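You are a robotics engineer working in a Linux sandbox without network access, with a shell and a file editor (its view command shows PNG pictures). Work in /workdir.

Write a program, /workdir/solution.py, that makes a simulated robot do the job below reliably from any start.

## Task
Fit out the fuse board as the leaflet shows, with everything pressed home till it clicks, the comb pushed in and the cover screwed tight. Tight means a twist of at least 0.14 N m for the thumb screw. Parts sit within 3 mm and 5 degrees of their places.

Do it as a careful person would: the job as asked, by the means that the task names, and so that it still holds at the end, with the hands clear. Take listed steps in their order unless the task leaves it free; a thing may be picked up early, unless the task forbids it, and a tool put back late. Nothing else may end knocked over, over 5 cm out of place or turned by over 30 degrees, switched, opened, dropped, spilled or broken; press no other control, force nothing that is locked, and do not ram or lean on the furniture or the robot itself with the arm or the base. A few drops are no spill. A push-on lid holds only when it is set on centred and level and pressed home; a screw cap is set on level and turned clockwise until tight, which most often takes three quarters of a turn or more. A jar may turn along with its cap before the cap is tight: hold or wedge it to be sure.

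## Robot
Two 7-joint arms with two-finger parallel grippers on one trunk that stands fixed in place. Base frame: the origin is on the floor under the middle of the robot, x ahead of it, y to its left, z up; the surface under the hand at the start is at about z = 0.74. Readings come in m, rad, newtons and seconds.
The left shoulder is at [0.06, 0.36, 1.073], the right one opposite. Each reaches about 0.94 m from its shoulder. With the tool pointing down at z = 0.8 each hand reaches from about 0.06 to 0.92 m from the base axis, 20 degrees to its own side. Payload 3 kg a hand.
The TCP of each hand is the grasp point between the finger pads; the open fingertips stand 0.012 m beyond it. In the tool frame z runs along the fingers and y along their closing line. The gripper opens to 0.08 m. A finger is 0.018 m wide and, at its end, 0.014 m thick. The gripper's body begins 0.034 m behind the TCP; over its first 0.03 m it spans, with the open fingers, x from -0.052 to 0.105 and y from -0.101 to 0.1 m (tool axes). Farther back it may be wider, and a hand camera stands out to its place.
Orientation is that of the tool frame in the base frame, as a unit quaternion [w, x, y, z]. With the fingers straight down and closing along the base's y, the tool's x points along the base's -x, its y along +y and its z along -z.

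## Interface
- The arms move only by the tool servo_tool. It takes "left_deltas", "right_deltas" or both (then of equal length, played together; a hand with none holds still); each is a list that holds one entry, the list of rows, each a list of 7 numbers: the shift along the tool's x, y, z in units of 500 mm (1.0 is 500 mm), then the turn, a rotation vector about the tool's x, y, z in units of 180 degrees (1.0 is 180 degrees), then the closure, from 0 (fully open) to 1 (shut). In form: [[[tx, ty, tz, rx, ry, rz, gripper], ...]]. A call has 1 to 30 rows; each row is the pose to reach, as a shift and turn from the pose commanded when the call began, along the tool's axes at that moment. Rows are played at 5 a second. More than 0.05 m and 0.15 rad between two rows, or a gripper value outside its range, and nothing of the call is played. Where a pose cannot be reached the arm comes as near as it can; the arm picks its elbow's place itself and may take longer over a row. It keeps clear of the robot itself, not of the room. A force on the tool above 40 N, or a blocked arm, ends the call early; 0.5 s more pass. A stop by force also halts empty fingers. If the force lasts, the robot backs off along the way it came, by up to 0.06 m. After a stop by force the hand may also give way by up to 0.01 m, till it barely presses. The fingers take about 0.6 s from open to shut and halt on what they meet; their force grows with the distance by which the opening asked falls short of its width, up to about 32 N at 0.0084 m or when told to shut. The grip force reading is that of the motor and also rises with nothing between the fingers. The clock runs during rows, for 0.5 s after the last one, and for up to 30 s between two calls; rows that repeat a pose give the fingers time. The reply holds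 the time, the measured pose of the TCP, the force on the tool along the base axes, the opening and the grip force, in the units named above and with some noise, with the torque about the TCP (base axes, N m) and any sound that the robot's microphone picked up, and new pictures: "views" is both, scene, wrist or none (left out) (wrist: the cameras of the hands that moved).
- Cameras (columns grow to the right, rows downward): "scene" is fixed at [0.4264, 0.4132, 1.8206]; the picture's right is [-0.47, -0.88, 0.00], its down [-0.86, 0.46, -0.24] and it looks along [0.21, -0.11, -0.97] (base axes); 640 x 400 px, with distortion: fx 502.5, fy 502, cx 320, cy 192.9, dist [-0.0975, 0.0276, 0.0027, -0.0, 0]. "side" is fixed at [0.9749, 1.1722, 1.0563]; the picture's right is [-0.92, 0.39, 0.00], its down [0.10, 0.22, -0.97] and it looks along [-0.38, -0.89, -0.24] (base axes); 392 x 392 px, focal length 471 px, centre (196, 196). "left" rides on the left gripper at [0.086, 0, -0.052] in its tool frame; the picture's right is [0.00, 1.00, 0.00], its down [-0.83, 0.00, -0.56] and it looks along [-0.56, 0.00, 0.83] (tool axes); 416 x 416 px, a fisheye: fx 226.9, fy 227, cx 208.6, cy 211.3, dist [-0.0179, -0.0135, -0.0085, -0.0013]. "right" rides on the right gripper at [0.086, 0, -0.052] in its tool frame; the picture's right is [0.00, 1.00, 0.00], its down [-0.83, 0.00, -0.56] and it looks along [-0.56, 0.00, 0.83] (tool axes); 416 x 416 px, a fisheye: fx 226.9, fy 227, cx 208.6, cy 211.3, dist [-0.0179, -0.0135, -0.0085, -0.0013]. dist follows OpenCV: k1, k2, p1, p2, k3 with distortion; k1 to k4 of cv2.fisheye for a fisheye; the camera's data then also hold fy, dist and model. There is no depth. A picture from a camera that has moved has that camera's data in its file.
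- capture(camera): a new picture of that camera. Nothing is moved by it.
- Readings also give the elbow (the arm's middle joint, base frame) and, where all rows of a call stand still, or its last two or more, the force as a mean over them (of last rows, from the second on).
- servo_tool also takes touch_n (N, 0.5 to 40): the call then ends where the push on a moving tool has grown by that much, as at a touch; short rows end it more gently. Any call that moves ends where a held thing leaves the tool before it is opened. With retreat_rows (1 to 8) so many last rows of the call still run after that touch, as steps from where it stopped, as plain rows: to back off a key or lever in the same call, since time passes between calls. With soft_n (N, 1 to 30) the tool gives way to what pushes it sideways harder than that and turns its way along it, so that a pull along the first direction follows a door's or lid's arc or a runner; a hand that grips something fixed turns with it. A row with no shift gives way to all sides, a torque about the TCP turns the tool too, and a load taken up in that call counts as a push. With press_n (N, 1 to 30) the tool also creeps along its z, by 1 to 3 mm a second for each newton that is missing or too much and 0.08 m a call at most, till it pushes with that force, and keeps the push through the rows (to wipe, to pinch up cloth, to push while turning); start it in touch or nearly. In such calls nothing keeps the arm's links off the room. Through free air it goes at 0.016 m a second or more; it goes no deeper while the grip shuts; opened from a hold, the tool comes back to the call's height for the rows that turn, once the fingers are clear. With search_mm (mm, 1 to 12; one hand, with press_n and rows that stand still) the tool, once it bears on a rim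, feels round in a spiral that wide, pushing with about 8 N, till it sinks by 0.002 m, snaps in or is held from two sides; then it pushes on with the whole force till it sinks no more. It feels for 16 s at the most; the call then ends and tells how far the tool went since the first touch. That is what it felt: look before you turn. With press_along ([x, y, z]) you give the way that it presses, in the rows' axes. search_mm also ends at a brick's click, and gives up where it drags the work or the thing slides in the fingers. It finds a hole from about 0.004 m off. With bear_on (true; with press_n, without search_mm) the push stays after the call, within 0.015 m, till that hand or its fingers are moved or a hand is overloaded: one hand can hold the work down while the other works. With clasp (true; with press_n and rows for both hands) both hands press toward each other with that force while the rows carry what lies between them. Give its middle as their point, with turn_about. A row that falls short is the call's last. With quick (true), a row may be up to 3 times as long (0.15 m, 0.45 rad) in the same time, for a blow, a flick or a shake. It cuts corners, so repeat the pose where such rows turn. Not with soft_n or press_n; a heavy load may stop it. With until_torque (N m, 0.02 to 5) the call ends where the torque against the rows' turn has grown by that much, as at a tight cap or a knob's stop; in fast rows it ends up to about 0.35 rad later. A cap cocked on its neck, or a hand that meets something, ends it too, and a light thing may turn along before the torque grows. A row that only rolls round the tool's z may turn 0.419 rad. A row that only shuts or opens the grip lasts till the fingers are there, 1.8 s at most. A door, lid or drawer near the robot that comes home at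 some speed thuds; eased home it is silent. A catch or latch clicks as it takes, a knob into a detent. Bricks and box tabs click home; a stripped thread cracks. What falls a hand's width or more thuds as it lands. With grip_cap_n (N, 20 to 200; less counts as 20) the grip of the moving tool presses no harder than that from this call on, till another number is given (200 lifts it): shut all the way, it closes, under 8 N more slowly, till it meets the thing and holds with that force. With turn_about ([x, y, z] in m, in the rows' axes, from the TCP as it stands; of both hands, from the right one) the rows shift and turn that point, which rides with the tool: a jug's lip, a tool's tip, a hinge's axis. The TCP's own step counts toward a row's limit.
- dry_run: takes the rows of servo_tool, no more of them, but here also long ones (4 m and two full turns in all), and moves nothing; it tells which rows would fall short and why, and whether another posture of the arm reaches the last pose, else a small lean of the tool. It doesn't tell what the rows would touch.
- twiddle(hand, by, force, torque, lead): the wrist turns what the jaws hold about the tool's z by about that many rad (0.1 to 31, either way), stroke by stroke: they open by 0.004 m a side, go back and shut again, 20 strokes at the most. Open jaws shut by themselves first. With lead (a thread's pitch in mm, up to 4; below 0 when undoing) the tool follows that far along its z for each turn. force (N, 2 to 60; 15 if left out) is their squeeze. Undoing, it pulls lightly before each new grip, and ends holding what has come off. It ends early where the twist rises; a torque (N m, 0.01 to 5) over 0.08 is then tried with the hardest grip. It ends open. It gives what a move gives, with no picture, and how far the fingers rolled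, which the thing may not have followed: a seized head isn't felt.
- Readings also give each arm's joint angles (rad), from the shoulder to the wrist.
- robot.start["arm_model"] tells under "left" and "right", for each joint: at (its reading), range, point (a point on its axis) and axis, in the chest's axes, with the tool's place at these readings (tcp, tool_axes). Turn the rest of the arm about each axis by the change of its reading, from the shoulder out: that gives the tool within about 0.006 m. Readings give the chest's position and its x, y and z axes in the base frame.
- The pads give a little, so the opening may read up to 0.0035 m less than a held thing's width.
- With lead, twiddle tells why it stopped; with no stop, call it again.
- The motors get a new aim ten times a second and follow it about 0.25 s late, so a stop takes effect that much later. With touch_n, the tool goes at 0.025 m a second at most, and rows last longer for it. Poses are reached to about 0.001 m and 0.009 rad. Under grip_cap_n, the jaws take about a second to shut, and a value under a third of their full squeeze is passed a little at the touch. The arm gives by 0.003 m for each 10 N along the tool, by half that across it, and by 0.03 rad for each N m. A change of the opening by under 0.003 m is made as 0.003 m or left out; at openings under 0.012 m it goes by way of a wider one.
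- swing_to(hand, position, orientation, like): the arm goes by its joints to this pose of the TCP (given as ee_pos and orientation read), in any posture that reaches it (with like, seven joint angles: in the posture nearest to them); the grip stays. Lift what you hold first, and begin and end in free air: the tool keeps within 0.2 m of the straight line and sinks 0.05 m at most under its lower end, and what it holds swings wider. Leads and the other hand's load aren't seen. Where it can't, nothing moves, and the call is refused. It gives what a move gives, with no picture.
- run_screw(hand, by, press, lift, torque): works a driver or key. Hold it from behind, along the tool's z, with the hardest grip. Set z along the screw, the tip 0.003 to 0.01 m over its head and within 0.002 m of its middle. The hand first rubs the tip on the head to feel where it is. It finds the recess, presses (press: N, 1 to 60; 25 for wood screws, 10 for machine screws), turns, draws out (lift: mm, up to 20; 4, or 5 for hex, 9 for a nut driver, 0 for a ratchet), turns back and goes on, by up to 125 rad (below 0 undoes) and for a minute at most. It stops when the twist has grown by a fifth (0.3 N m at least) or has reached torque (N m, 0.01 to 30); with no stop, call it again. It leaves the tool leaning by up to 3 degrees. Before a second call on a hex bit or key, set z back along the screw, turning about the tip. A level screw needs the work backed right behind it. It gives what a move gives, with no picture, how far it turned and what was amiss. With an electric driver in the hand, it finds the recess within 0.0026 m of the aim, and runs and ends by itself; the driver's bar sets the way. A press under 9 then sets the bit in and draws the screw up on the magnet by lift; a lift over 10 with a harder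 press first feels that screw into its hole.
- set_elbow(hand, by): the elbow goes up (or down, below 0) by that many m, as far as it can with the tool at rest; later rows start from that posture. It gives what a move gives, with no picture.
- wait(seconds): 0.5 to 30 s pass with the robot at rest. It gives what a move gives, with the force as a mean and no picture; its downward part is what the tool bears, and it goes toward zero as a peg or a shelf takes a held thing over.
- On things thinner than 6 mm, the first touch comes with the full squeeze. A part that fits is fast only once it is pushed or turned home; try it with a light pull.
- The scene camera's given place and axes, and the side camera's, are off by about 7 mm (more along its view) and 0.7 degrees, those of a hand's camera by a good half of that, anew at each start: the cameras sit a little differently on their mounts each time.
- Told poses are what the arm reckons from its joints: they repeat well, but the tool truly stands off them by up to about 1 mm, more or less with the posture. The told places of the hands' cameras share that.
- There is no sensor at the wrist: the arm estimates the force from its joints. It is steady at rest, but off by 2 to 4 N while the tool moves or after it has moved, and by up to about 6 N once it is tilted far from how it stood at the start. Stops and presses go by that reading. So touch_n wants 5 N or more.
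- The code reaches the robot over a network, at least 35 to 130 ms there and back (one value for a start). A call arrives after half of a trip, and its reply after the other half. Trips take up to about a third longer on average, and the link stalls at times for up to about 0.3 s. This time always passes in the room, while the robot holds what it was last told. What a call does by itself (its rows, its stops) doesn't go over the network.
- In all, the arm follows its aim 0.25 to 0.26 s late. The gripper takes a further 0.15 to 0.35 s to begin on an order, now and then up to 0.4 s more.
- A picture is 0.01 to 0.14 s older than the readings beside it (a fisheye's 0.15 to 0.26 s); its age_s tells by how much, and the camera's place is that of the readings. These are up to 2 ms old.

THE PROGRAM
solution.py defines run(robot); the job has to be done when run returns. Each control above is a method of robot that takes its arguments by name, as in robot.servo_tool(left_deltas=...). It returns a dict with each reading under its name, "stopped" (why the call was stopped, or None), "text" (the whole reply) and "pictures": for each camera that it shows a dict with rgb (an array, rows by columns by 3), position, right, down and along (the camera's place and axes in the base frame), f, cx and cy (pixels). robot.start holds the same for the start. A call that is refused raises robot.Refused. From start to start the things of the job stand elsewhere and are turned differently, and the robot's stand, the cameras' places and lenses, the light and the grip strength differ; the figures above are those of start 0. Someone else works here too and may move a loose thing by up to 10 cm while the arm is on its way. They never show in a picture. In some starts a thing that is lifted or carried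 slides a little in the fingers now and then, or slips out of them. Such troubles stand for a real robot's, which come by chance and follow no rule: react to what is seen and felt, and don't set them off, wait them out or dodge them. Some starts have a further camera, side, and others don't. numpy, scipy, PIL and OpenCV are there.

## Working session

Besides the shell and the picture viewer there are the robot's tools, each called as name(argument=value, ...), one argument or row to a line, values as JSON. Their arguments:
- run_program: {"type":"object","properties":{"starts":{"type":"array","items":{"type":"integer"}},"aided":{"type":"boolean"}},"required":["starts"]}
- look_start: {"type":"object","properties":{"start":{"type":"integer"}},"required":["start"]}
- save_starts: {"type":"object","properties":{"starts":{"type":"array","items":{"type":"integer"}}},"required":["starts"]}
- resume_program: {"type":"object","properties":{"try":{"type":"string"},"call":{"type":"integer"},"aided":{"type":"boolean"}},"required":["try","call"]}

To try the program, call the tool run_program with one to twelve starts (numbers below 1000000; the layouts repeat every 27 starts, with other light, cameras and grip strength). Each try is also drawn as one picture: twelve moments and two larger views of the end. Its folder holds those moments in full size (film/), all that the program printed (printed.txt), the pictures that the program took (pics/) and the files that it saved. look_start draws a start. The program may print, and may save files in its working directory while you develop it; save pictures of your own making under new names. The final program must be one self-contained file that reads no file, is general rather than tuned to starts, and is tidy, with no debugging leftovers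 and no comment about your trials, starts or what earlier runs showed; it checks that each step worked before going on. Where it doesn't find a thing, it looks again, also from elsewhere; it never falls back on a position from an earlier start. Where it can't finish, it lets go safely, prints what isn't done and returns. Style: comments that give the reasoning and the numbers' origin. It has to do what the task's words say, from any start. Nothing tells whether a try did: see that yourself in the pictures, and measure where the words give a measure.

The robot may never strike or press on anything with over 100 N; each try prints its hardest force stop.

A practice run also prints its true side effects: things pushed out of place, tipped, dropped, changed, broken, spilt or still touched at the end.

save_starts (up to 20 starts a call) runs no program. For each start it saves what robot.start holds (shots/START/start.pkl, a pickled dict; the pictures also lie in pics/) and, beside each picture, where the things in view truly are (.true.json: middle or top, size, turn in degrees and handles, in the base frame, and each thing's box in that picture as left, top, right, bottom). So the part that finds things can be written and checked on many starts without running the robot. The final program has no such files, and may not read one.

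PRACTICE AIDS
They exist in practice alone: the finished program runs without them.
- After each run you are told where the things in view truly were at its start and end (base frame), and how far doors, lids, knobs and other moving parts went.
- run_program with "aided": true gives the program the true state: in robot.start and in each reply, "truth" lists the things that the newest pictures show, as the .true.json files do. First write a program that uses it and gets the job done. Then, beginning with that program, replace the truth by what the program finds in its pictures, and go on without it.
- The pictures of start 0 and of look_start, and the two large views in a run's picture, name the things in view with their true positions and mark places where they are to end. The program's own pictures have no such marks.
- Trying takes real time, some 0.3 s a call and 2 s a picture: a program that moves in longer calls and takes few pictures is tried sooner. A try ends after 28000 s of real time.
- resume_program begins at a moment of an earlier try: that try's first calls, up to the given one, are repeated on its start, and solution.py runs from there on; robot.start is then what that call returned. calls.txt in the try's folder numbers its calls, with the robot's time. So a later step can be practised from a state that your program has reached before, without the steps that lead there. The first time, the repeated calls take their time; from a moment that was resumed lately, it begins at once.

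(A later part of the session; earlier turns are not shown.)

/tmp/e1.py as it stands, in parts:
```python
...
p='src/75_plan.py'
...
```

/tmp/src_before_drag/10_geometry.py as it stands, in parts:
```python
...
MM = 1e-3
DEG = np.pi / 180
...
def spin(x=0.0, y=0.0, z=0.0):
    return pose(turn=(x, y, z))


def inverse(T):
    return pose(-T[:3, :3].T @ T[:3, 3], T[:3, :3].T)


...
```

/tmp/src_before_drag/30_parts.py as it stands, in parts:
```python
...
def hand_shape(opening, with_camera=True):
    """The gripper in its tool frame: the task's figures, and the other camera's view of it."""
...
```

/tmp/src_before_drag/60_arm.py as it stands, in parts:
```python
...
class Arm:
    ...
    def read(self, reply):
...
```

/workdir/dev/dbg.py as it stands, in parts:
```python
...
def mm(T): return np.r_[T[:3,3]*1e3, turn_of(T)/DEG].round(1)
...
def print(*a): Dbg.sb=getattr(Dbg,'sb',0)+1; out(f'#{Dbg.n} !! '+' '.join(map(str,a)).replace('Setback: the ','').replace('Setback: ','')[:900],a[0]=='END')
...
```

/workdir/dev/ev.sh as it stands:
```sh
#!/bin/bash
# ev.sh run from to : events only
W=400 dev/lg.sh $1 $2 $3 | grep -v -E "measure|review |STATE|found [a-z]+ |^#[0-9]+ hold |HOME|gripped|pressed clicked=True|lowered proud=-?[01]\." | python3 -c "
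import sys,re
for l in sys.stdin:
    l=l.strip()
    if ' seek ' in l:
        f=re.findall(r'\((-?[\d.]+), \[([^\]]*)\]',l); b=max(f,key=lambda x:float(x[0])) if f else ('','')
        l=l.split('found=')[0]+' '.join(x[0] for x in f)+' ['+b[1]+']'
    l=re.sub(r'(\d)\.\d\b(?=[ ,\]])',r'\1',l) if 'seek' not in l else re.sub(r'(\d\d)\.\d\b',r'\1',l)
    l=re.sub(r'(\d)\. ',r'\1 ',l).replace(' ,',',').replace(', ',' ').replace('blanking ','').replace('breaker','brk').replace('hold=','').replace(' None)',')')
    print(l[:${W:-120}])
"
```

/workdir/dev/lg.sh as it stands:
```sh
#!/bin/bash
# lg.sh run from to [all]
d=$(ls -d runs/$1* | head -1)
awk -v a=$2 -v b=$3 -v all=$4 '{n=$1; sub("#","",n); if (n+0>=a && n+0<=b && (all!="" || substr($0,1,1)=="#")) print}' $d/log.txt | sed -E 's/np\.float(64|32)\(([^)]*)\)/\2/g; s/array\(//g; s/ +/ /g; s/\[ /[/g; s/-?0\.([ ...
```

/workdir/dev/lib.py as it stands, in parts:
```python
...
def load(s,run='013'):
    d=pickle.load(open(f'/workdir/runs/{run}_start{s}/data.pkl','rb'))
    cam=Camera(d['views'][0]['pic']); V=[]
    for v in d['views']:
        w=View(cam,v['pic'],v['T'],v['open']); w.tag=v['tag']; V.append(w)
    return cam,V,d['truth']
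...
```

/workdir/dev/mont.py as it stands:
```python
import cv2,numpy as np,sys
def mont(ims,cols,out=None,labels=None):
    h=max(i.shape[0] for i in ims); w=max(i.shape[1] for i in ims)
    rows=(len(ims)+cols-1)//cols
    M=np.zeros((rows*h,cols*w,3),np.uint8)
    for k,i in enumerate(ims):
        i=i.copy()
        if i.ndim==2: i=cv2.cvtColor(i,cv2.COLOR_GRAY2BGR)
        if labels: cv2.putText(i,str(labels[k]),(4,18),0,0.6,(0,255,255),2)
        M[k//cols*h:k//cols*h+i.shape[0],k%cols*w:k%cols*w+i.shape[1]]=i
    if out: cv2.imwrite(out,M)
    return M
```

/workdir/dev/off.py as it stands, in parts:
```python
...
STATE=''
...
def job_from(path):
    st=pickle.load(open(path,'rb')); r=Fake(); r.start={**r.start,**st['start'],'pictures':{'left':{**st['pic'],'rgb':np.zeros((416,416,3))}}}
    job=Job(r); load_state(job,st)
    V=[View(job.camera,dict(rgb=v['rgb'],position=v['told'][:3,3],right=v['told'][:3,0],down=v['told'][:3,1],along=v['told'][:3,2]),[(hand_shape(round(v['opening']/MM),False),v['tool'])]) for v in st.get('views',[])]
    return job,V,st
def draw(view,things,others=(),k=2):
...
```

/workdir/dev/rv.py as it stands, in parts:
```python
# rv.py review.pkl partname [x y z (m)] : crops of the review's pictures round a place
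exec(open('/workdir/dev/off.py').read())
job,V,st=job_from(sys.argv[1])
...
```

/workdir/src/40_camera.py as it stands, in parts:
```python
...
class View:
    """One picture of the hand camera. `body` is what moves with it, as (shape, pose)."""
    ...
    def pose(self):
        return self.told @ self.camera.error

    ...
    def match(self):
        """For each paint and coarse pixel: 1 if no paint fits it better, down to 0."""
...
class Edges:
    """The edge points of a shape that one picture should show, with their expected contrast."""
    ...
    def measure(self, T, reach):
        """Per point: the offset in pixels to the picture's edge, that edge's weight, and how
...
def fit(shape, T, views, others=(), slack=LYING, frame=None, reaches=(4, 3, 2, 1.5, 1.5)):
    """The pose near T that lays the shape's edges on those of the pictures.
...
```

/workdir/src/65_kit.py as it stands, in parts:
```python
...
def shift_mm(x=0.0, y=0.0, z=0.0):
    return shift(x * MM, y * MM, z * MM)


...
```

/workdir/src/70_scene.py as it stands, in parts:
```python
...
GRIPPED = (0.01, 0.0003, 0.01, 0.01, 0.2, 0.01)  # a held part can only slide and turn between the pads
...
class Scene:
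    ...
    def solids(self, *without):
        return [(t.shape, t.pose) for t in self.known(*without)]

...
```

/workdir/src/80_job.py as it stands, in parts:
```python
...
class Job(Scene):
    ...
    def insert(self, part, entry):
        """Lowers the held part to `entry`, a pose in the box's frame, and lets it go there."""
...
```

View /tmp/v.png

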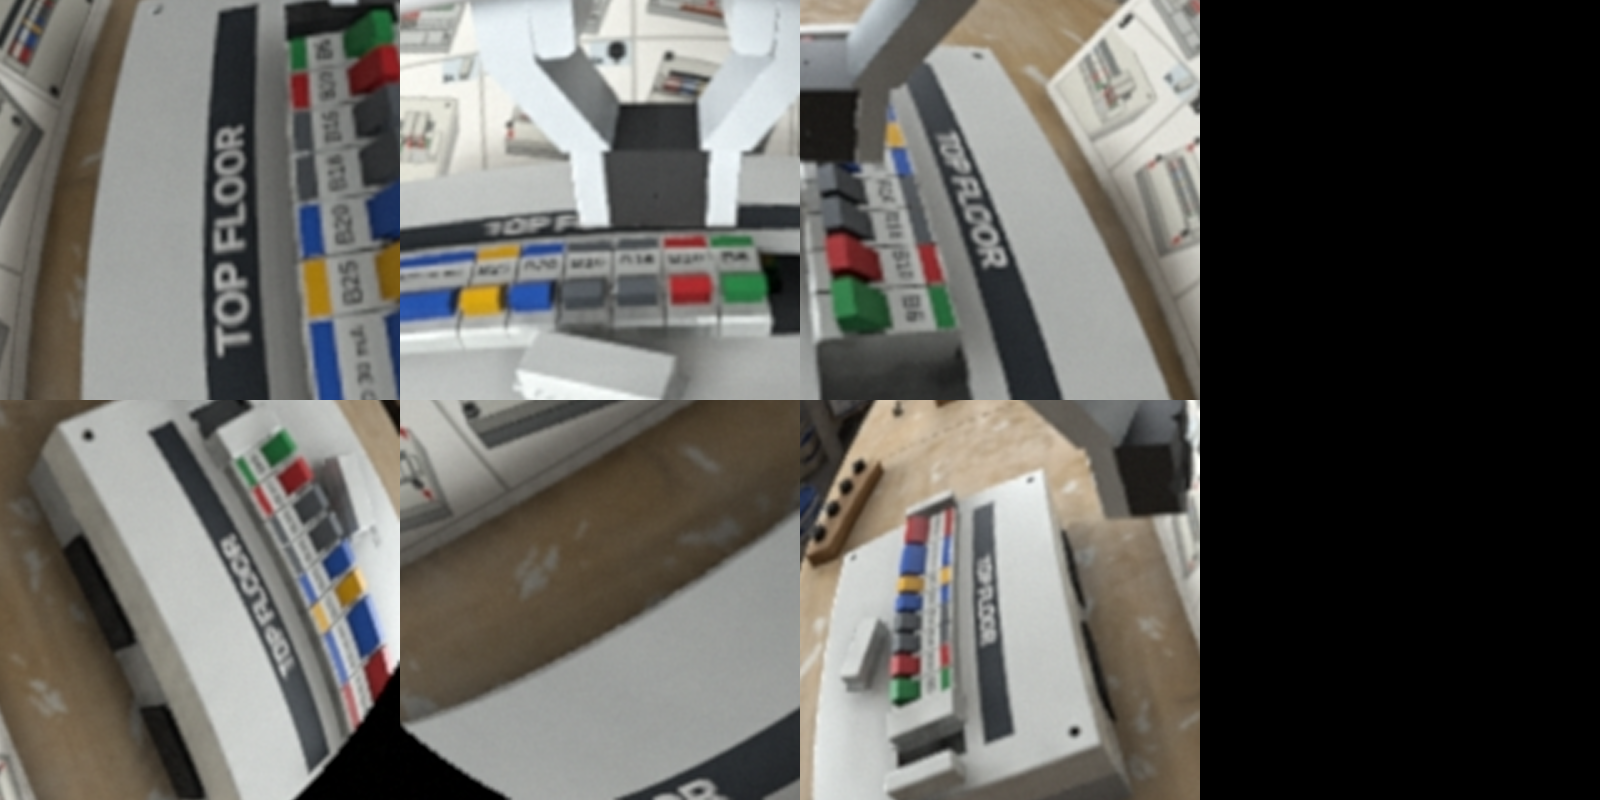

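```bash
cd /workdir; for s in 13; do n=$(grep -E "HOME blanking plug 12" runs/029_start$s/log.txt | cut -d' ' -f1 | tr -d '#'); W=100 dev/ev.sh 029_start$s $n 9999 | grep -v -E "lent m|touch tool|confirm|take back|!! dropped|skip tighten" | sed 's/thumb //' | head -36; done; echo; for s in 16; do n=$(grep -E "HOME blanking plug 12" runs/029_start$s/log.txt | cut -d' ' -f1 | tr -d '#'); W=100 dev/ev.sh 029_start$s $n 9999 | grep -v -E "lent m|touch tool|confirm|take back|!! dropped|skip tighten" | sed 's/thumb //'| head -40; done
```

```text
#651 slide step=[-10 10 0 0 0 0] room=6.8
#663 plan screw 1 (1 [-1 1 32 173 -46 0 ]) 34 0)
#670 DROP screw 1 lift box=[-350 -127 69.]
#678 seek screw 1 1.06 1.07 1.06 1.06 1.06 1.06 [819 594 749 98 17 74]
#678 plan screw 1 (1 [-1 1 32 46 173 0 ]) 34 0)
#692 lowered proud=10.29 entry=[0 0 4 0 0 0 ] at=[-0 -0 10 -0 0 0 ]
#695 felt proud=0.79 at=[-0 -0 0 0 -0 0]
#697 plan screw 2 (1 [0 0 29 151 87 -13]) 34 0)
#705 DROP screw 2 lift box=[-390 -143 55.]
#713 seek screw 2 1.12 1.15 1.17 1.17 1.17 1.17 [880 563 772 50 169 5.0]
#713 plan screw 2 (2 [0 0 32 116 -116 20]) 34 0)
#724 !! screw 2 has slid in the fingers
#728 !! something is in the way of the screw 2
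#732 !! something is in the way of the screw 2
#736 !! something is in the way of the screw 2
#740 !! something is in the way of the screw 2
#744 !! something is in the way of the screw 2
#749 set down screw 2 at=[343 69 745 32 -78 -114]
#751 plan screw 2 (5 [0 -4 22 -84 -84 -58 ]) 34 0)
#762 set down screw 2 at=[383 80 741 -32 79 -114]
#771 seek screw 2 1.26 1.29 1.29 1.29 1.29 [380 81 748 79 39 34]
#771 plan screw 2 (6 [0 -5 26 -78 -78 -62]) 34 0)
#782 set down screw 2 at=[383 80 741 -32 78 -114]
#791 seek screw 2 1.08 1.31 1.3 1.3 1.3 1.3 [384 77 749 81 36 35]
#791 plan screw 2 (5 [0 -5 22 -78 78 63 ]) 34 0)
#801 set down screw 2 at=[383 80 741 -32 78 -115]
#812 seek screw 2 1.34 1.34 1.34 1.34 1.34 [385 78 749 81 37 34]
#812 plan screw 2 (5 [0 -5 22 -78 -78 -63]) 34 0)
#823 set down screw 2 at=[383 79 742 -32 78 -114]
#832 seek screw 2 1.28 1.3 1.3 1.3 1.3 [385 76 749 82 37 35]
#832 plan screw 2 (5 [0 -5 23 -77 -77 -63]) 34 0)
#845 !! something is in the way of the screw 2
#847 !! row 1 steps farther than a row can; nothing moved
#848 !! row 1 steps farther than a row can; nothing moved
#849 !! row 1 steps farther than a row can; nothing moved
#850 !! row 1 steps farther than a row can; nothing moved

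#487 plan screw 1 (1 [0 2 32 127 -127 0 ]) 34 0)
#496 DROP screw 1 carry box=[-119 84 95.]
#503 seek screw 1 1.35 1.34 1.34 1.34 1.34 [833 291 793 -0.2 -0.3 -108]
#503 plan screw 2 (1 [-1 1 32 90 155 0 ]) 34 0)
#518 lowered proud=4.99 entry=[0 0 4 0 0 0 ] at=[0 0 5 0 0 0]
#521 felt proud=-0 at=[0 0 -0 0 0 0]
#523 plan screw 3 (1 [0 2 32 127 -127 0 ]) 34 0)
#531 DROP screw 3 carry box=[-175 -75 94.]
#539 seek screw 3 1.19 1.15 1.14 1.14 1.14 1.14 [771 390 771 21 -178 -0.0]
#539 plan screw 3 (2 [0 0 32 145 84 -25]) 34 0)
#554 lowered proud=4.98 entry=[0 0 4 0 0 60 ] at=[0 0 5 0 -0 60 ]
#557 felt proud=-0.52 at=[-3 0 -0 0 -0 59]
#559 plan screw 4 None
#559 drag screw 4 tool=[774 399 782 162 66 -14] step=[24 24 0 ] room=4.0
#570 seek screw 4 0.99 1.05 1.06 1.03 1.03 1.03 1.03 [767 382 748 21 100 103]
#570 plan screw 4 (7 [0 -5 32 -87 -87 -55]) 34 0)
#579 DROP screw 4 carry box=[231 -40 96.]
#587 seek screw 4 1.15 1.35 1.34 1.34 1.34 1.34 [616 -8.9 735 7.5 -76 -151]
#587 plan screw 4 (3 [0 -4 32 -115 115 21]) 34 0)
#595 !! screw 4 did not come between the fingers
#605 seek screw 4 1.26 1.27 1.27 1.27 1.27 [591 -5.9 749 59 80 82]
#605 plan screw 4 (7 [0 -8 22 -62 62 73]) 34 0)
#615 set down screw 4 at=[519 66 742 -32 79 -115 ]
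#625 seek screw 4 1.02 1.23 1.27 1.27 1.27 1.27 [520 64 748 81 35 36]
#625 plan screw 4 (5 [0 -5 22 -79 79 62]) 34 0)
#635 set down screw 4 at=[519 65 741 -32 78 -114]
#645 seek screw 4 1.07 1.29 1.31 1.31 1.31 1.31 [521 62 749 83 37 35]
#645 plan screw 4 (5 [0 -5 23 -77 77 63]) 34 0)
#655 set down screw 4 at=[519 65 742 -32 79 -114]
#665 seek screw 4 1.02 1.19 1.22 1.22 1.22 1.22 [522 63 749 85 33 36]
#665 plan screw 4 (5 [0 -5 23 -76 -76 -64]) 34 0)
#676 !! screw 4 has slid in the fingers
#679 set down screw 4 at=[521 47 741 -42 17 -42]
#689 seek screw 4 0.98 1.18 1.21 1.21 1.21 1.21 [519 45 748 36 96 101]
#689 plan screw 4 (5 [0 -5 22 -79 79 61]) 34 0)
#699 set down screw 4 at=[519 65 741 -32 78 -115]
#710 seek screw 4 1.34 1.33 1.33 1.33 1.33 [519 64 749 80 39 32]
#710 plan screw 4 (5 [0 -5 22 -78 -78 -62]) 34 0)
#721 set down screw 4 at=[519 65 741 -32 78 -114]
#731 seek screw 4 1.01 1.23 1.25 1.25 1.25 1.25 [521 63 749 80 35 35]
```

```bash
cd /workdir; W=200 dev/lg.sh 029_start13 713 733 all | cut -c1-200; echo ...; W=220 dev/lg.sh 029_start13 836 849 all | cut -c1-250
```

```text
#713 review thumb screw 3 m1.13
#713 review thumb screw 4 m1.1
#713 seek thumb screw 2 found=[(1.12, [882.8, 564.0, 771.2, -20.8, 178.8, 0.0]), (1.15, [881.1, 563.9, 772.3, 49.1, 170.1, 2.6]), (1.17, [880.9, 563.3, 772.4, 50.2, 169.7, 5.0]), (1.17, [880.9, 563.3,
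#713 plan thumb screw 2 hold=(2.7, [0 , 0 , 32.1, 116.4, -116.4, 20.5]), 34, 0, None)
 714 servo l t1486 p[811.1 633.2 872.9] f[-0.8 -1.2 2.4] o34.0 
 715 servo l t1490 p[853.6 679.7 848.9] f[-0.4 -0.8 3.8] o34.0 
#716 measure thumb screw 2 m1.48 e0.79 [1.3 -1. 0 0 0 -1.5]
 717 servo l t1492 touch_n=8 p[853.8 680.6 803.1] f[-0.7 -1.6 2.2] o34.0 
#718 measure thumb screw 2 m1.35 e0.69 [-0.6 0.3 0 0 0 -6.3]
 719 servo l t1494 touch_n=8 p[854.2 680.6 778.1] f[-1.6 -0.8 2.1] o34.0 
 720 servo l t1496 p[854.3 680.6 778.3] f[-1.6 -0.7 2.3] o18.8 
#720 gripped left opening=18.8 width=19.6 force=[-1.5 -0.8 2.4]
 721 servo l t1498 p[881.7 639.6 867.2] f[-0.4 -1.5 1.2] o18.8 
 722 servo l t1503 p[659.9 383.7 865.6] f[1.5 -0.4 0.2] o18.8 
 723 servo l t1506 p[526. 229.8 867.4] f[1.4 -0.8 -0.2] o18.8 
#724 hold thumb screw 2 m1.5 e0.68 drift=9.16 [10.1 -0.2 -2. -0.1 -31.2 -0.1]
#724 !! thumb screw 2 has slid in the fingers
 725 servo l t1511 p[479. 163.4 857. ] f[1.4 0.4 -0.4] o18.8 
 726 servo l t1515 p[447.1 115.5 849.1] f[1.4 -0.6 0.5] o18.8 
#727 hold thumb screw 2 m1.08 e0.68 drift=0.17 [-0.4 0 0.1 0 -0.5 0 ]
 728 servo l t1519 touch_n=6 p[447.6 115.3 764.3] f[1.9 -0.3 0.7] o18.8 ['row 3 : TOUCH;']
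#728 !! something is in the way of the thumb screw 2
 729 servo l t1521 p[446.9 115.7 850.7] f[2. 0.2 -0.4] o18.8 
 730 servo l t1525 p[427. -15. 849.5] f[1.7 0.5 1.7] o18.8 
#731 hold thumb screw 2 m1.47 e0.66 drift=0.91 [0.3 -0.1 -0.6 0 -0.3 -0.1]
 732 servo l t1529 touch_n=6 p[427.4 -14.9 763.6] f[1.5 -0.6 0.8] o18.8 ['row 3 : TOUCH;']
#732 !! something is in the way of the thumb screw 2
 733 servo l t1531 p[470.1 3. 849.9] f[0.2 -0.6 -0.5] o18.8 
...
#836 measure thumb screw 2 m1.4 e0.72 [-1.3 0 0.4 0 2.8 -0.1]
 837 servo l t1782 touch_n=8 p[403.7 60.9 780.7] f[0.8 0 1.7] o33.7 
#838 measure thumb screw 2 m1.29 e0.7 [0.2 0 -0.1 0 -0.2 0 ]
 839 servo l t1784 touch_n=8 p[403.4 60.1 755.1] f[2.6 -0.7 2.2] o33.7 
 840 servo l t1785 p[402.9 60.3 755.3] f[2.6 -0.8 2.4] o18.7 
#840 gripped left opening=18.7 width=19.6 force=[2.6 -0.8 2.4]
 841 servo l t1787 p[402.4 60.9 849.8] f[1.6 -1.4 0 ] o18.7 
 842 servo l t1792 p[398.8 64. 850.5] f[-0.1 -1.4 0.3] o18.7 
 843 servo l t1794 p[396.6 65.8 850.6] f[0 -1.3 0.5] o18.7 
#844 hold thumb screw 2 m1.69 e0.67 drift=0.41 [1.1 0 -0.8 0 -1.2 0 ]
 845 servo l t1796 touch_n=6 p[397.2 65.2 813. ] f[0 -0.1 1.3] o18.7 ['left hand out of reach, approached as far as the arm can: row 2 (row 2: joint 3, 7 at its end (1 is at the sho']
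#845 !! something is in the way of the thumb screw 2
 846 servo l t1798 p[397.4 64.9 849.9] f[0.3 -1.3 1.4] o18.7 
 847 servo l t1800 p[416.7 63.6 854.1] f[0.1 -1.2 0.6] o18.7 ['left hand out of reach, approached as far as the arm can: row 5 (row 5: joint 3, 7 at its end (1 is at the sho']
#847 !! row 1 steps farther than a row can; nothing moved
 848 servo l t1801 p[420.9 63.4 855.9] f[-1.2 -0.4 -0.2] o18.7 ['left hand out of reach, approached as far as the arm can: row 2 (row 2: joint 3, 7 at its end (1 is at the sho']
#848 !! row 1 steps farther than a row can; nothing moved
 849 servo l t1802 p[423.8 62.9 857. ] f[-0.7 0 0.8] o18.7 ['left hand out of reach, approached as far as the arm can: row 2 (row 2: joint 3, 7 at its end (1 is at the sho']
#849 !! row 1 steps farther than a row can; nothing moved
```

```bash
cd /workdir/runs/029_start13; sed -n 724,730p calls.txt | cut -c1-200; ls pics | tail -5; python -c "
import cv2,numpy as np,glob
fs=[glob.glob(f'fit_{n:04d}_*')[0] for n in (718,724,727,731)]
ims=[cv2.imread(f)[100:500,216:616] for f in fs]
cv2.imwrite('/tmp/v.png',np.hstack(ims))"; cd /workdir;  W=120 dev/lg.sh 029_start13 733 749 all | grep -v "^#.*hold" | cut -c1-100
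```

```text
724 1505.8 s capture
725 1511.0 s servo_tool
726 1514.6 s servo_tool
727 1514.7 s capture
728 1519.1 s servo_tool
729 1521.2 s servo_tool
730 1524.7 s servo_tool
899_left.png
901_left.json
901_left.png
907_left.json
907_left.png
 733 servo l t1531 p[470.1 3. 849.9] f[0.2 -0.6 -0.5] o18.8 
 734 servo l t1534 p[527. 35.5 849.3] f[1.3 -0.3 0.9] o18.8 
 736 servo l t1539 touch_n=6 p[527.3 35.8 762.1] f[1.1 -0.5 1.4] o18.7 ['row 3 : TOUCH;']
#736 !! something is in the way of the thumb screw 2
 737 servo l t1541 p[526.9 35.5 850.2] f[1.8 -1. -0.4] o18.7 
 738 servo l t1545 p[766.3 482.9 850 ] f[1.1 -1.6 -0.8] o18.7 
 740 servo l t1550 touch_n=6 p[767.7 483. 761.4] f[1.5 0.3 0 ] o18.7 ['row 3 : TOUCH;']
#740 !! something is in the way of the thumb screw 2
 741 servo l t1552 p[767.6 482.2 849.5] f[2.2 -1.4 0 ] o18.7 
 742 servo l t1554 p[677.8 482.5 850 ] f[2.3 -1.4 -0.2] o18.7 
 744 servo l t1559 touch_n=6 p[677.8 482.8 759.9] f[2.2 -1. -0.3] o18.7 ['row 3 : TOUCH;']
#744 !! something is in the way of the thumb screw 2
 745 servo l t1561 p[719.6 465.2 850.4] f[2. -0.6 0 ] o18.7 
 746 servo l t1566 p[365.2 118.5 850.5] f[0 0.2 1.2] o18.7 
 747 servo l t1567 p[329.6 83.1 848.9] f[0.6 -2.1 1.4] o18.7 
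 749 servo l t1572 touch_n=6 p[329.9 83. 758.2] f[-0.9 -1.3 2. ] o18.7 ['row 3 : TOUCH;']
#749 set down thumb screw 2 at=[343.8 69. 745.4 32.7 -78.5 -114.7]
```

View /tmp/v.png

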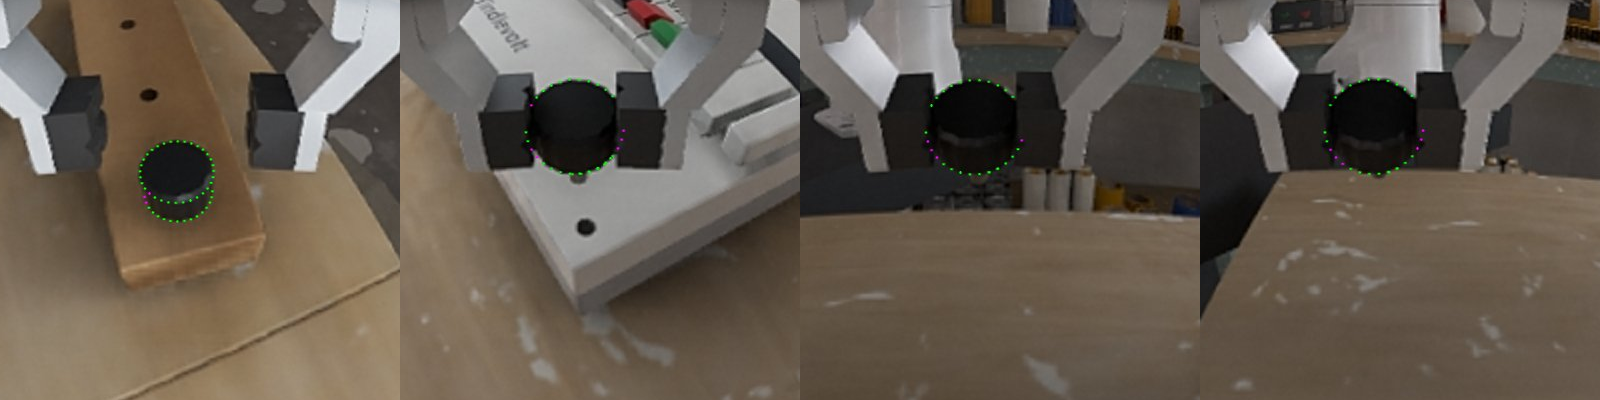

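```bash
cd /workdir; python - <<'E'
import re,glob
rows=[]
for f in sorted(glob.glob('runs/02[3-9]*/log.txt')):
    L=open(f).read().split('\n'); first=False
    for i,l in enumerate(L):
        if ' gripped ' in l: first=True
        if ' hold ' in l and 'merit' in l and i+1<len(L) and 'has slid' in L[i+1] and first:
            first=False
            m=re.search(r'#(\d+) hold (.*) merit=(\S+) edges=(\S+) drift=(\S+) moved=\[(.*)\]',l)
            v=[float(x) for x in m[6].split()]
            rows.append(f"{f.split('/')[1].replace('_start','_')}:{m[1]} {m[2].replace('breaker','b').replace('blanking ','').replace('thumb ','').replace(' entry','').replace('residual current','rcd')[:12]} e{m[4]} {v[0]:.0f},{v[2]:.0f},{v[4]:.0f}°")
print(len(rows)); print(' | '.join(rows))
E
```

```text
22
023_21:68 red b 9 e0.62 0,7,-0° | 023_6:299 cover e0.56 0,2,1° | 023_9:46 neutral bar e0.71 1,-2,-0° | 023_9:62 neutral bar e0.73 0,-2,-0° | 024_10:95 earth bar e0.51 -6,3,24° | 024_10:650 plug 12 e0.43 5,-11,-82° | 024_15:85 red b 9 e0.72 1,5,-0° | 024_21:115 neutral bar e0.58 2,-4,-1° | 024_21:132 neutral bar e0.8 3,-8,-1° | 027_23:90 neutral bar e0.61 -3,10,13° | 028_24:189 comb e0.6 -6,42,63° | 028_4:71 earth bar e0.56 2,23,36° | 029_11:82 earth bar e0.55 1,-3,0° | 029_11:367 cover e0.67 -1,0,-0° | 029_13:305 comb e0.42 -12,-38,-91° | 029_13:383 comb e0.49 3,-7,-4° | 029_13:578 cover e0.57 1,25,1° | 029_13:724 screw 2 e0.68 10,-2,-31° | 029_16:676 screw 4 e0.62 5,-5,14° | 029_25:338 cover e0.16 -4,22,26° | 029_25:380 cover e0.38 0,4,1° | 029_25:457 cover e0.36 7,12,8°
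```

```bash
cd /workdir; cat > dev/holdset.py <<'E'
# collects the in-hand pictures of earlier runs
exec(open('/workdir/dev/off.py').read())
import os
cases=[]
for d in sorted(glob.glob('/workdir/runs/02[3-9]_*')+glob.glob('/workdir/runs/03*_*')):
    if not os.path.exists(d+'/log.txt'): continue
    L=open(d+'/log.txt').read().split('\n'); state=grasp=None; k=0
    for i,l in enumerate(L):
        if m:=re.match(r'#\d+ STATE (\d+)',l): state=f'{d}/state_{m[1]}.pkl'
        if m:=re.match(r'#\d+ (plan|take back).*hold=\([^,]*, array\(\[([^\]]*)\]',l):
            v=np.array([float(x) for x in m[2].split(',')]); plan_=pose(v[:3]*MM,v[3:]*DEG)
        if m:=re.match(r'#(\d+) gripped left opening=(\S+)',l): grasp=plan_; opening=float(m[2]); k=0; grip=int(m[1])
        if m:=re.match(r'#(\d+) hold (.*) merit=(\S+) edges=(\S+) drift=(\S+) moved=\[(.*)\]',l):
            f=f'{d}/pics/{int(m[1]):03d}_left.png'
            if os.path.exists(f):
                cases.append(dict(id=d.split('/')[-1].replace('_start','_')+':'+m[1],pic=f,state=state or d+'/state_1.pkl',name=m[2],grasp=grasp,opening=opening,k=k,grip=grip,slid='has slid' in L[i+1],edges=float(m[4]),moved=[float(x) for x in m[6].split()]))
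            k+=1
cases=[c for c in cases if os.path.exists(c['state'])]
pickle.dump(cases,open('/workdir/dev/holdset.pkl','wb'))
print(len(cases),collections.Counter(c['name'].split()[-1] if c['name'].split()[-1].isalpha() else c['name'].split()[-2] for c in cases))
E
python dev/holdset.py; cat src/20_shapes.py | sed -n 1,140p
```

```text
# --------------------------------------------------------------------------------------
# Shapes: unions of painted convex solids, given in millimetres.
# --------------------------------------------------------------------------------------

# Median RGB of each material in the hand camera's pictures, once the bench's wood is scaled
# to its value here, and the spread of its warmth, greenness and brightness (see `tint`).
PAINTS = {
    "wood": ((120, 103, 80), (0.07, 0.025, 0.35)),
    "white": ((180, 181, 174), (0.05, 0.020, 0.33)),
    "case": ((103, 105, 106), (0.04, 0.020, 0.33)),
    "steel": ((89, 91, 90), (0.04, 0.020, 0.25)),
    "grey": ((71, 73, 75), (0.05, 0.020, 0.20)),
    "black": ((33, 33, 32), (0.09, 0.030, 0.28)),
    "blue": ((38, 67, 128), (0.35, 0.070, 0.30)),
    "green": ((44, 99, 59), (0.18, 0.180, 0.30)),
    "red": ((137, 40, 41), (0.25, 0.140, 0.28)),
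    "yellow": ((171, 128, 26), (0.45, 0.180, 0.28)),
    "orange": ((182, 85, 28), (0.30, 0.100, 0.30)),
    "copper": ((96, 55, 31), (0.20, 0.050, 0.35)),
    "brass": ((94, 81, 56), (0.28, 0.090, 0.33)),
    "block": ((118, 86, 58), (0.08, 0.030, 0.30)),
}
PAINT = {name: i for i, name in enumerate(PAINTS)}
RGB, SPREAD = (np.array(column, np.float32) for column in zip(*PAINTS.values()))
LOG_RGB = np.log(RGB + 10)
NOTHING = -1


def prism(outline, axis, low, high, paint, sharp=True):
    """A convex counter-clockwise outline drawn out along an axis (0, 1 or 2).

    The outline is in the two axes that follow that axis. Without `sharp`, the outline stands
    for a round one, whose lengthwise edges only count where they form the silhouette.
    """
    a = np.asarray(outline, float) * MM
    b = np.roll(a, -1, 0)
    order = np.argsort([(axis + 1) % 3, (axis + 2) % 3, axis])

    def lift(flat, level):
        return np.c_[flat, np.full(len(flat), level)][:, order]

    side = unit(np.c_[b[:, 1] - a[:, 1], a[:, 0] - b[:, 0]])
    normals = np.r_[lift(side, 0), [-np.eye(3)[axis], np.eye(3)[axis]]]
    offsets = np.r_[(side * a).sum(1), -low * MM, high * MM]
    starts = np.r_[lift(a, low * MM), lift(a, high * MM), lift(a, low * MM)]
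    ends = np.r_[lift(b, low * MM), lift(b, high * MM), lift(a, high * MM)]
    if not sharp:
        starts, ends = starts[:-len(a)], ends[:-len(a)]
    return normals, offsets, starts, ends, PAINT[paint]


def block(xs, ys, zs, paint):
    (x0, x1), (y0, y1) = sorted(xs), sorted(ys)
    return prism([(x0, y0), (x1, y0), (x1, y1), (x0, y1)], 2, zs[0], zs[1], paint)


def disc(x, y, radius, zs, paint, sides=12):
    turns = (np.arange(sides) + 0.5) * 2 * np.pi / sides
    outline = (x, y) + radius / np.cos(np.pi / sides) * np.c_[np.cos(turns), np.sin(turns)]
    return prism(outline, 2, zs[0], zs[1], paint, sharp=False)


def shifted(solid, step):
    normals, offsets, starts, ends, paint = solid
    return normals, offsets + normals @ step, starts + step, ends + step, paint


def span(middle, width):
    return middle - width / 2, middle + width / 2


def inlay(level):
    """Heights of a thin solid that only repaints the face at this level."""
    return level - 0.5, level + 0.01


class Shape:
    """Convex solids with points along the edges of their union. Later solids repaint.

    `mark` is the paint that tells the shape from others of the same form.
    """

    def __init__(self, solids, step=3.0, mark=None):
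        self.solids, self.mark = solids, PAINT.get(mark)
        self.paints = np.array([s[4] for s in solids])
        # Solids with equally many faces are worked on together.
        sizes = np.array([len(s[1]) for s in solids])
        self.groups = [(members, *(np.array([solids[i][k] for i in members], np.float32) for k in (0, 1)))
                       for members in (np.flatnonzero(sizes == size) for size in np.unique(sizes))]
        starts = np.concatenate([s[2] for s in solids])
        ends = np.concatenate([s[3] for s in solids])
        self.corners = starts
        self.low, self.high = starts.min(0), starts.max(0)
        self.middle = (self.low + self.high) / 2
        self.radius = np.linalg.norm(self.high - self.middle)

        lengths = np.linalg.norm(ends - starts, axis=1)
        counts = np.where(lengths < 0.8 * MM, 0, np.maximum(1, lengths // (step * MM))).astype(int)
        edge = np.repeat(np.arange(len(counts)), counts)
        share = np.concatenate([(np.arange(n) + 0.5) / n for n in counts if n])
        points = starts[edge] + (ends - starts)[edge] * share[:, None]
        along = unit(ends - starts)[edge]
        # A true edge has air beside it, and either a crease or a change of paint.
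        u = unit(np.cross(along, (0.31, 0.57, 0.76)))
        v = np.cross(along, u)
        ring = np.array([self.paint_at(points + 0.15 * MM * (np.cos(t) * u + np.sin(t) * v))
                         for t in np.arange(12) * np.pi / 6])
        air = (ring == NOTHING).sum(0)
        mixed = ring.max(0) != np.where(ring == NOTHING, 99, ring).min(0)
        keep = np.flatnonzero((air > 0) & ((abs(air - 6) > 1) | mixed))
        self.points, self.along = points[keep], along[keep]

    def skin(self):
        """Points all over the outside, their paints, and the sides from which they show."""
        found = []
        step = np.clip(self.radius / 25, 1 * MM, 4 * MM)
        for axis, side in itertools.product(range(3), (-1, 1)):
            ranges = [np.arange(a + step / 2, b, step) for a, b in zip(self.low, self.high)]
            ranges[axis] = self.middle[axis:axis + 1]
            facing = side * np.eye(3)[axis]
            eye = self.middle + 5 * facing
            rays = unit(np.stack(np.meshgrid(*ranges), -1).reshape(-1, 3) - eye)
            depth, paint = self.cast(eye, rays)
            hit = paint != NOTHING
            found.append((eye + rays[hit] * depth[hit, None], paint[hit], np.tile(facing, (hit.sum(), 1))))
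        order = np.random.default_rng(0).permutation(sum(len(f[0]) for f in found))
        return [np.concatenate(column)[order] for column in zip(*found)]

    def distances(self, points):
        """A lower bound of each point's distance from each solid; below zero inside it."""
        points = np.ascontiguousarray(points.T, np.float32)
        result = np.empty((len(self.solids), points.shape[1]), np.float32)
        for members, normals, offsets in self.groups:
            result[members] = (normals @ points - offsets[..., None]).max(1)
        return result

    def paint_at(self, points):
        """The paint at each point (in the shape's frame), NOTHING in the air."""
        inside = self.distances(points)[::-1] <= 0Traceback (most recent call last):
  File "/workdir/dev/holdset.py", line 16, in <module>
    cases.append(dict(id=d.split('/')[-1].replace('_start','_')+':'+m[1],pic=f,state=state or d+'/state_1.pkl',name=m[2],grasp=grasp,opening=opening,k=k,grip=grip,slid='has slid' in L[i+1],edges=float(m[4]),moved=[float(x) for x in m[6].split()]))
                                                                                                                                             ^^^^^^^
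NameError: name 'opening' is not defined
```

```bash
cd /workdir; grep -h " gripped " runs/023_start6/log.txt runs/024_start10/log.txt runs/027_start6/log.txt | awk 'NR%20==1' | head -4 | cut -c1-100; sed -i 's/gripped left opening=/gripped.* opening=/; s/if m:=re.match(r.#(\\d+) gripped\(.*\),l): grasp/if " right " not in l and (m:=re.match(r'"'"'#(\\d+) gripped\1,l)): grasp/' dev/holdset.py; grep -n gripped dev/holdset.py; python dev/holdset.py
```

```text
#42 gripped opening=11.2 width=12.0 off=[-0.4 -0.1  0.5  0.  -0.  -0.4]
#142 gripped opening=63.3 width=64.0 off=[-0.4 -0.2  0.4 -0.1  0.1  0.1]
#695 gripped opening=51.1 width=51.6 off=[-0.4  0.   0.2  0.3 -0.1 -0.1]
12:        if " right " not in l and (m:=re.match(r'#(\d+) gripped.* opening=(\S+)',l)): grasp=plan_; opening=float(m[2]); k=0; grip=int(m[1])
181 Counter({'breaker': 37, 'bar': 31, 'plate': 26, 'plug': 20, 'switch': 18, 'screw': 18, 'cover': 16, 'comb': 15})
```

```bash
cd /workdir; python - <<'E'
s=open('dev/holdset.py').read()
s=s.replace("""            if os.path.exists(f):
""","""            if not os.path.exists(f): f=(glob.glob(f'{d}/fit_{int(m[1]):04d}_*.jpg')+[''])[0]
            if f:
""")
open('dev/holdset.py','w').write(s)
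E
python dev/holdset.py
cat > dev/holdlib.py <<'E'
exec(open('/workdir/dev/off.py').read())
CASES=pickle.load(open('/workdir/dev/holdset.pkl','rb'))
_jobs={}
def load_case(c):
    if c['state'] not in _jobs:
        _jobs.clear(); _jobs[c['state']]=job_from(c['state'])[0]
    job=_jobs[c['state']]; part=[p for p in job.parts if p.name==c['name']][0]
    d=c['pic'].split('/pics')[0].split('/fit_')[0]
    raw=c['pic'].endswith('png')
    j=json.load(open(c['pic'][:-4]+'.json' if raw else sorted(glob.glob(d+'/pics/*_left.json'))[0]))
    im=cv2.imread(c['pic'])
    if not raw:
        im=im[::-1,::-1].copy(); a=im.astype(int); med=cv2.medianBlur(im,7).astype(int)
        dots=abs((a[...,1]-(a[...,0]+a[...,2])/2)-(med[...,1]-(med[...,0]+med[...,2])/2))>9
        im=cv2.inpaint(im,cv2.dilate(dots.astype(np.uint8),np.ones((2,2))),2,cv2.INPAINT_TELEA)
        im=cv2.resize(im,None,fx=.5,fy=.5,interpolation=cv2.INTER_AREA)
    j['rgb']=im[...,::-1]
    told=pose(j['position'],np.transpose([j['right'],j['down'],j['along']]))
    seat=pose((0.086,0,-0.052),np.transpose([[0,1,0],[-0.829,0,-0.559],[-0.559,0,0.829]]))
    tool=told@inverse(seat)
    view=View(job.camera,j,[(hand_shape(round(c['opening']),False),tool)])
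    known=job.solids(part) if raw else []
    job.arm.pose=tool; job.arm.opening=c['opening']*MM; job.held=part; job.in_hand=inverse(c['grasp'])
    return job,part,view,tool,known
E
cat > /tmp/h1.py <<'E'
exec(open('/workdir/dev/holdlib.py').read())
def escore(view,shape,T,known):
    e=Edges(view,shape,T,known)
    if not len(e.points): return 0,0
    o,w,g=e.measure(T,2); s=w*np.exp(-o**2)
    return s.sum(),len(s)
sel=[c for c in CASES if c['slid']]
print(len(sel))
res=[]
for c in sel[int(sys.argv[1])::2]:
    job,part,view,tool,known=load_case(c); E0=tool@job.in_hand; t0=time.time()
    found=[]
    for a,x,z in itertools.product((-30,-20,-10,0,10,20,30),(-5,0,5),(0,6)):
        T=tool@shift_mm(x,0,z)@spin(y=a*DEG)@inverse(tool)@E0
        T=fit(part.shape,T,[view],known,GRIPPED,tool,(12,9,6,4,3,2,1.5))
        s,n=escore(view,part.shape,T,known)
        found.append((s-0.3*n,s/max(n,1),n,T))
    found.sort(key=lambda f:-f[0]); b=found[0]; mv=mm(inverse(tool)@b[3]@inverse(job.in_hand))
    s,n=escore(view,part.shape,fit(part.shape,E0,[view],known,GRIPPED,tool),known)
    print(c['id'],c['name'][:11],c['pic'][-3:],f"exp {s-.3*n:.0f} best {b[0]:.0f} e{b[1]:.2f} n{b[2]} [{mv[0]:.0f},{mv[2]:.0f},{mv[4]:.0f}] hits {sum(f[0]>0.9*b[0] for f in found)} t{time.time()-t0:.0f}")
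    cv2.imwrite(f"/tmp/hs_{c['id']}.png",draw(view,[(part.shape,b[3])],known,1.5))
E
export OMP_NUM_THREADS=1 OPENBLAS_NUM_THREADS=1; rm -f /tmp/hs_*; (python /tmp/h1.py 0 > /tmp/o0 2>&1 & python /tmp/h1.py 1 > /tmp/o1 2>&1; wait); cat /tmp/o0 /tmp/o1 | sort
```

```text
713 Counter({'breaker': 236, 'bar': 107, 'plate': 101, 'switch': 82, 'plug': 56, 'screw': 55, 'cover': 40, 'comb': 36})
023_21:68 red breaker jpg exp -3 best 60 e0.63 n183 [-0,7,-0] hits 7 t0
023_6:299 cover jpg exp 50 best 151 e0.62 n466 [-0,2,1] hits 5 t1
024_10:650 blanking pl jpg exp -0 best 17 e0.41 n161 [-9,16,24] hits 5 t0
024_10:652 blanking pl jpg exp 7 best 22 e0.53 n95 [4,-4,-16] hits 4 t0
024_10:95 earth bar jpg exp -2 best 20 e0.56 n77 [-1,1,10] hits 2 t0
024_15:85 red breaker jpg exp 9 best 82 e0.72 n195 [-0,6,-0] hits 11 t0
027_23:90 neutral bar jpg exp 31 best 39 e0.59 n133 [-2,8,10] hits 2 t0
028_4:71 earth bar png exp -35 best 4 e0.40 n40 [6,5,29] hits 1 t0
029_11:367 cover jpg exp 24 best 139 e0.63 n415 [-1,1,-0] hits 7 t1
029_11:82 earth bar png exp -35 best -7 e0.11 n36 [-1,4,32] hits 0 t0
029_13:305 comb jpg exp -6 best 1 e0.31 n98 [-9,-2,1] hits 1 t0
029_13:307 comb png exp -25 best -10 e0.07 n43 [4,7,35] hits 0 t1
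029_13:309 comb png exp -12 best -6 e0.18 n45 [9,-5,33] hits 0 t1
029_13:383 comb jpg exp 29 best 35 e0.54 n146 [4,-6,-4] hits 2 t0
029_13:578 cover jpg exp 127 best 128 e0.71 n313 [0,1,-0] hits 9 t1
029_13:581 cover png exp -41 best -5 e0.28 n289 [6,-5,-21] hits 0 t1
029_13:583 cover png exp -37 best 38 e0.42 n309 [-5,1,-6] hits 1 t1
029_13:586 cover jpg exp 149 best 149 e0.77 n314 [-0,1,0] hits 9 t1
029_13:724 thumb screw jpg exp 11 best 12 e0.73 n29 [10,-2,-30] hits 2 t0
029_16:676 thumb screw jpg exp 18 best 18 e0.77 n39 [1,-2,0] hits 14 t0
029_25:338 cover png exp -52 best -10 e0.28 n386 [-6,6,2] hits 0 t1
029_25:341 cover jpg exp 17 best 127 e0.64 n371 [1,2,0] hits 5 t1
029_25:343 cover jpg exp 149 best 149 e0.72 n355 [1,2,1] hits 5 t1
029_25:346 cover jpg exp -68 best 93 e0.55 n377 [5,1,22] hits 1 t1
029_25:380 cover png exp -50 best 113 e0.61 n368 [8,4,-14] hits 1 t1
029_25:457 cover png exp -26 best -18 e0.25 n355 [-3,4,-13] hits 0 t1
029_25:460 cover png exp -55 best -14 e0.26 n338 [-2,1,22] hits 0 t1
029_25:463 cover jpg exp 112 best 113 e0.63 n338 [0,0,0] hits 3 t1
28
28
```

```bash
cd /workdir/runs/029_start25; grep capture calls.txt | awk '{print $1}' | head -24 | tr '\n' ' '; echo; ls pics/*_left.png | sed 's/pics.//; s/_left.png//' | sort -n | head -24 | tr '\n' ' '; echo; grep -c capture calls.txt; ls pics/*_left.png | wc -l; ls pics/*_left.png | sed 's/pics.//; s/_left.png//' | sort -n | tail -3;  grep capture calls.txt | tail -3
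```

```text
5 7 9 11 13 15 17 19 21 23 25 28 30 32 34 36 38 40 46 48 54 61 63 68 
000 006 009 011 014 016 018 021 023 026 028 031 035 037 040 042 044 048 050 058 061 068 077 079 
160
161
585
587
590
532 1099.9 s capture
534 1104.5 s capture
536 1108.8 s capture
```

```bash
cd /workdir; python - <<'E'
s=open('dev/holdset.py').read()
s=s.replace("""    for i,l in enumerate(L):
""","""    caps=[int(x.split()[0]) for x in open(d+'/calls.txt') if 'capture' in x]
    pics=sorted(glob.glob(d+'/pics/*_left.png'),key=lambda x:int(x.split('/')[-1].split('_')[0]))[1:]
    if len(caps)!=len(pics): print('skip',d,len(caps),len(pics)); continue
    pics=dict(zip(caps,pics))
    for i,l in enumerate(L):
""").replace("""f=f'{d}/pics/{int(m[1]):03d}_left.png'""","f=pics.get(int(m[1]),'')")
open('dev/holdset.py','w').write(s)
E
python dev/holdset.py
export OMP_NUM_THREADS=1 OPENBLAS_NUM_THREADS=1; rm -f /tmp/hs_*; (python /tmp/h1.py 0 > /tmp/o0 2>&1 & python /tmp/h1.py 1 > /tmp/o1 2>&1; wait); cat /tmp/o0 /tmp/o1 | sort | sed 's/ png//'
python - <<'E'
import glob,cv2,sys
sys.path.insert(0,'/workdir/dev'); from mont import mont
fs=[f for f in sorted(glob.glob('/tmp/hs_*')) if any(k in f for k in ('10:650','10:652','10:95','23:90','4:71','11:82','13:305','13:307','13:309','13:383','13:724','16:676'))]
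mont([cv2.imread(f)[60:360,112:512] for f in fs],4,'/tmp/v.png',[f[8:-4] for f in fs])
E
```

```text
skip /workdir/runs/025_start0 12 6
713 Counter({'breaker': 236, 'bar': 107, 'plate': 101, 'switch': 82, 'plug': 56, 'screw': 55, 'cover': 40, 'comb': 36})
023_21:68 red breaker exp -1 best 64 e0.65 n183 [0,7,-0] hits 6 t1
023_6:299 cover exp 72 best 148 e0.66 n412 [0,2,-0] hits 3 t2
024_10:650 blanking pl exp 3 best 18 e0.41 n161 [-8,15,24] hits 3 t0
024_10:652 blanking pl exp 8 best 26 e0.57 n96 [4,-3,-16] hits 1 t1
024_10:95 earth bar exp 8 best 15 e0.46 n90 [0,-1,8] hits 2 t1
024_15:85 red breaker exp 11 best 86 e0.74 n195 [0,6,0] hits 10 t1
027_23:90 neutral bar exp 50 best 48 e0.61 n157 [-1,2,2] hits 1 t1
028_4:71 earth bar exp 20 best 22 e0.45 n143 [-0,5,10] hits 3 t1
029_11:367 cover exp 37 best 159 e0.67 n424 [-1,1,-0] hits 5 t2
029_11:82 earth bar exp 39 best 44 e0.60 n146 [3,-2,4] hits 2 t1
029_13:305 comb exp -6 best -2 e0.27 n53 [-5,2,29] hits 0 t0
029_13:307 comb exp -5 best 8 e0.39 n97 [-12,2,-3] hits 2 t0
029_13:309 comb exp -5 best 3 e0.33 n98 [-9,-2,0] hits 1 t0
029_13:383 comb exp 16 best 26 e0.49 n138 [9,-5,-6] hits 4 t1
029_13:578 cover exp 130 best 130 e0.72 n310 [0,1,-0] hits 9 t2
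029_13:581 cover exp 132 best 136 e0.73 n312 [0,1,-0] hits 5 t1
029_13:583 cover exp 128 best 133 e0.73 n311 [0,1,-0] hits 6 t2
029_13:586 cover exp 134 best 136 e0.73 n314 [-0,1,0] hits 8 t1
029_13:724 thumb screw exp 16 best 16 e0.73 n37 [-0,1,-2] hits 3 t1
029_16:676 thumb screw exp 20 best 20 e0.78 n42 [2,-2,0] hits 15 t0
029_25:338 cover exp 29 best 114 e0.61 n371 [1,2,-0] hits 3 t1
029_25:341 cover exp 39 best 158 e0.73 n372 [0,1,0] hits 4 t1
029_25:343 cover exp 158 best 158 e0.75 n352 [1,2,1] hits 5 t1
029_25:346 cover exp -70 best 25 e0.42 n202 [-13,11,31] hits 1 t1
029_25:380 cover exp -41 best 162 e0.68 n424 [0,4,-0] hits 2 t1
029_25:457 cover exp 129 best 129 e0.68 n335 [0,0,0] hits 3 t1
029_25:460 cover exp 107 best 108 e0.62 n336 [0,0,0] hits 3 t1
029_25:463 cover exp 112 best 113 e0.63 n338 [0,0,0] hits 3 t1
28
28
```

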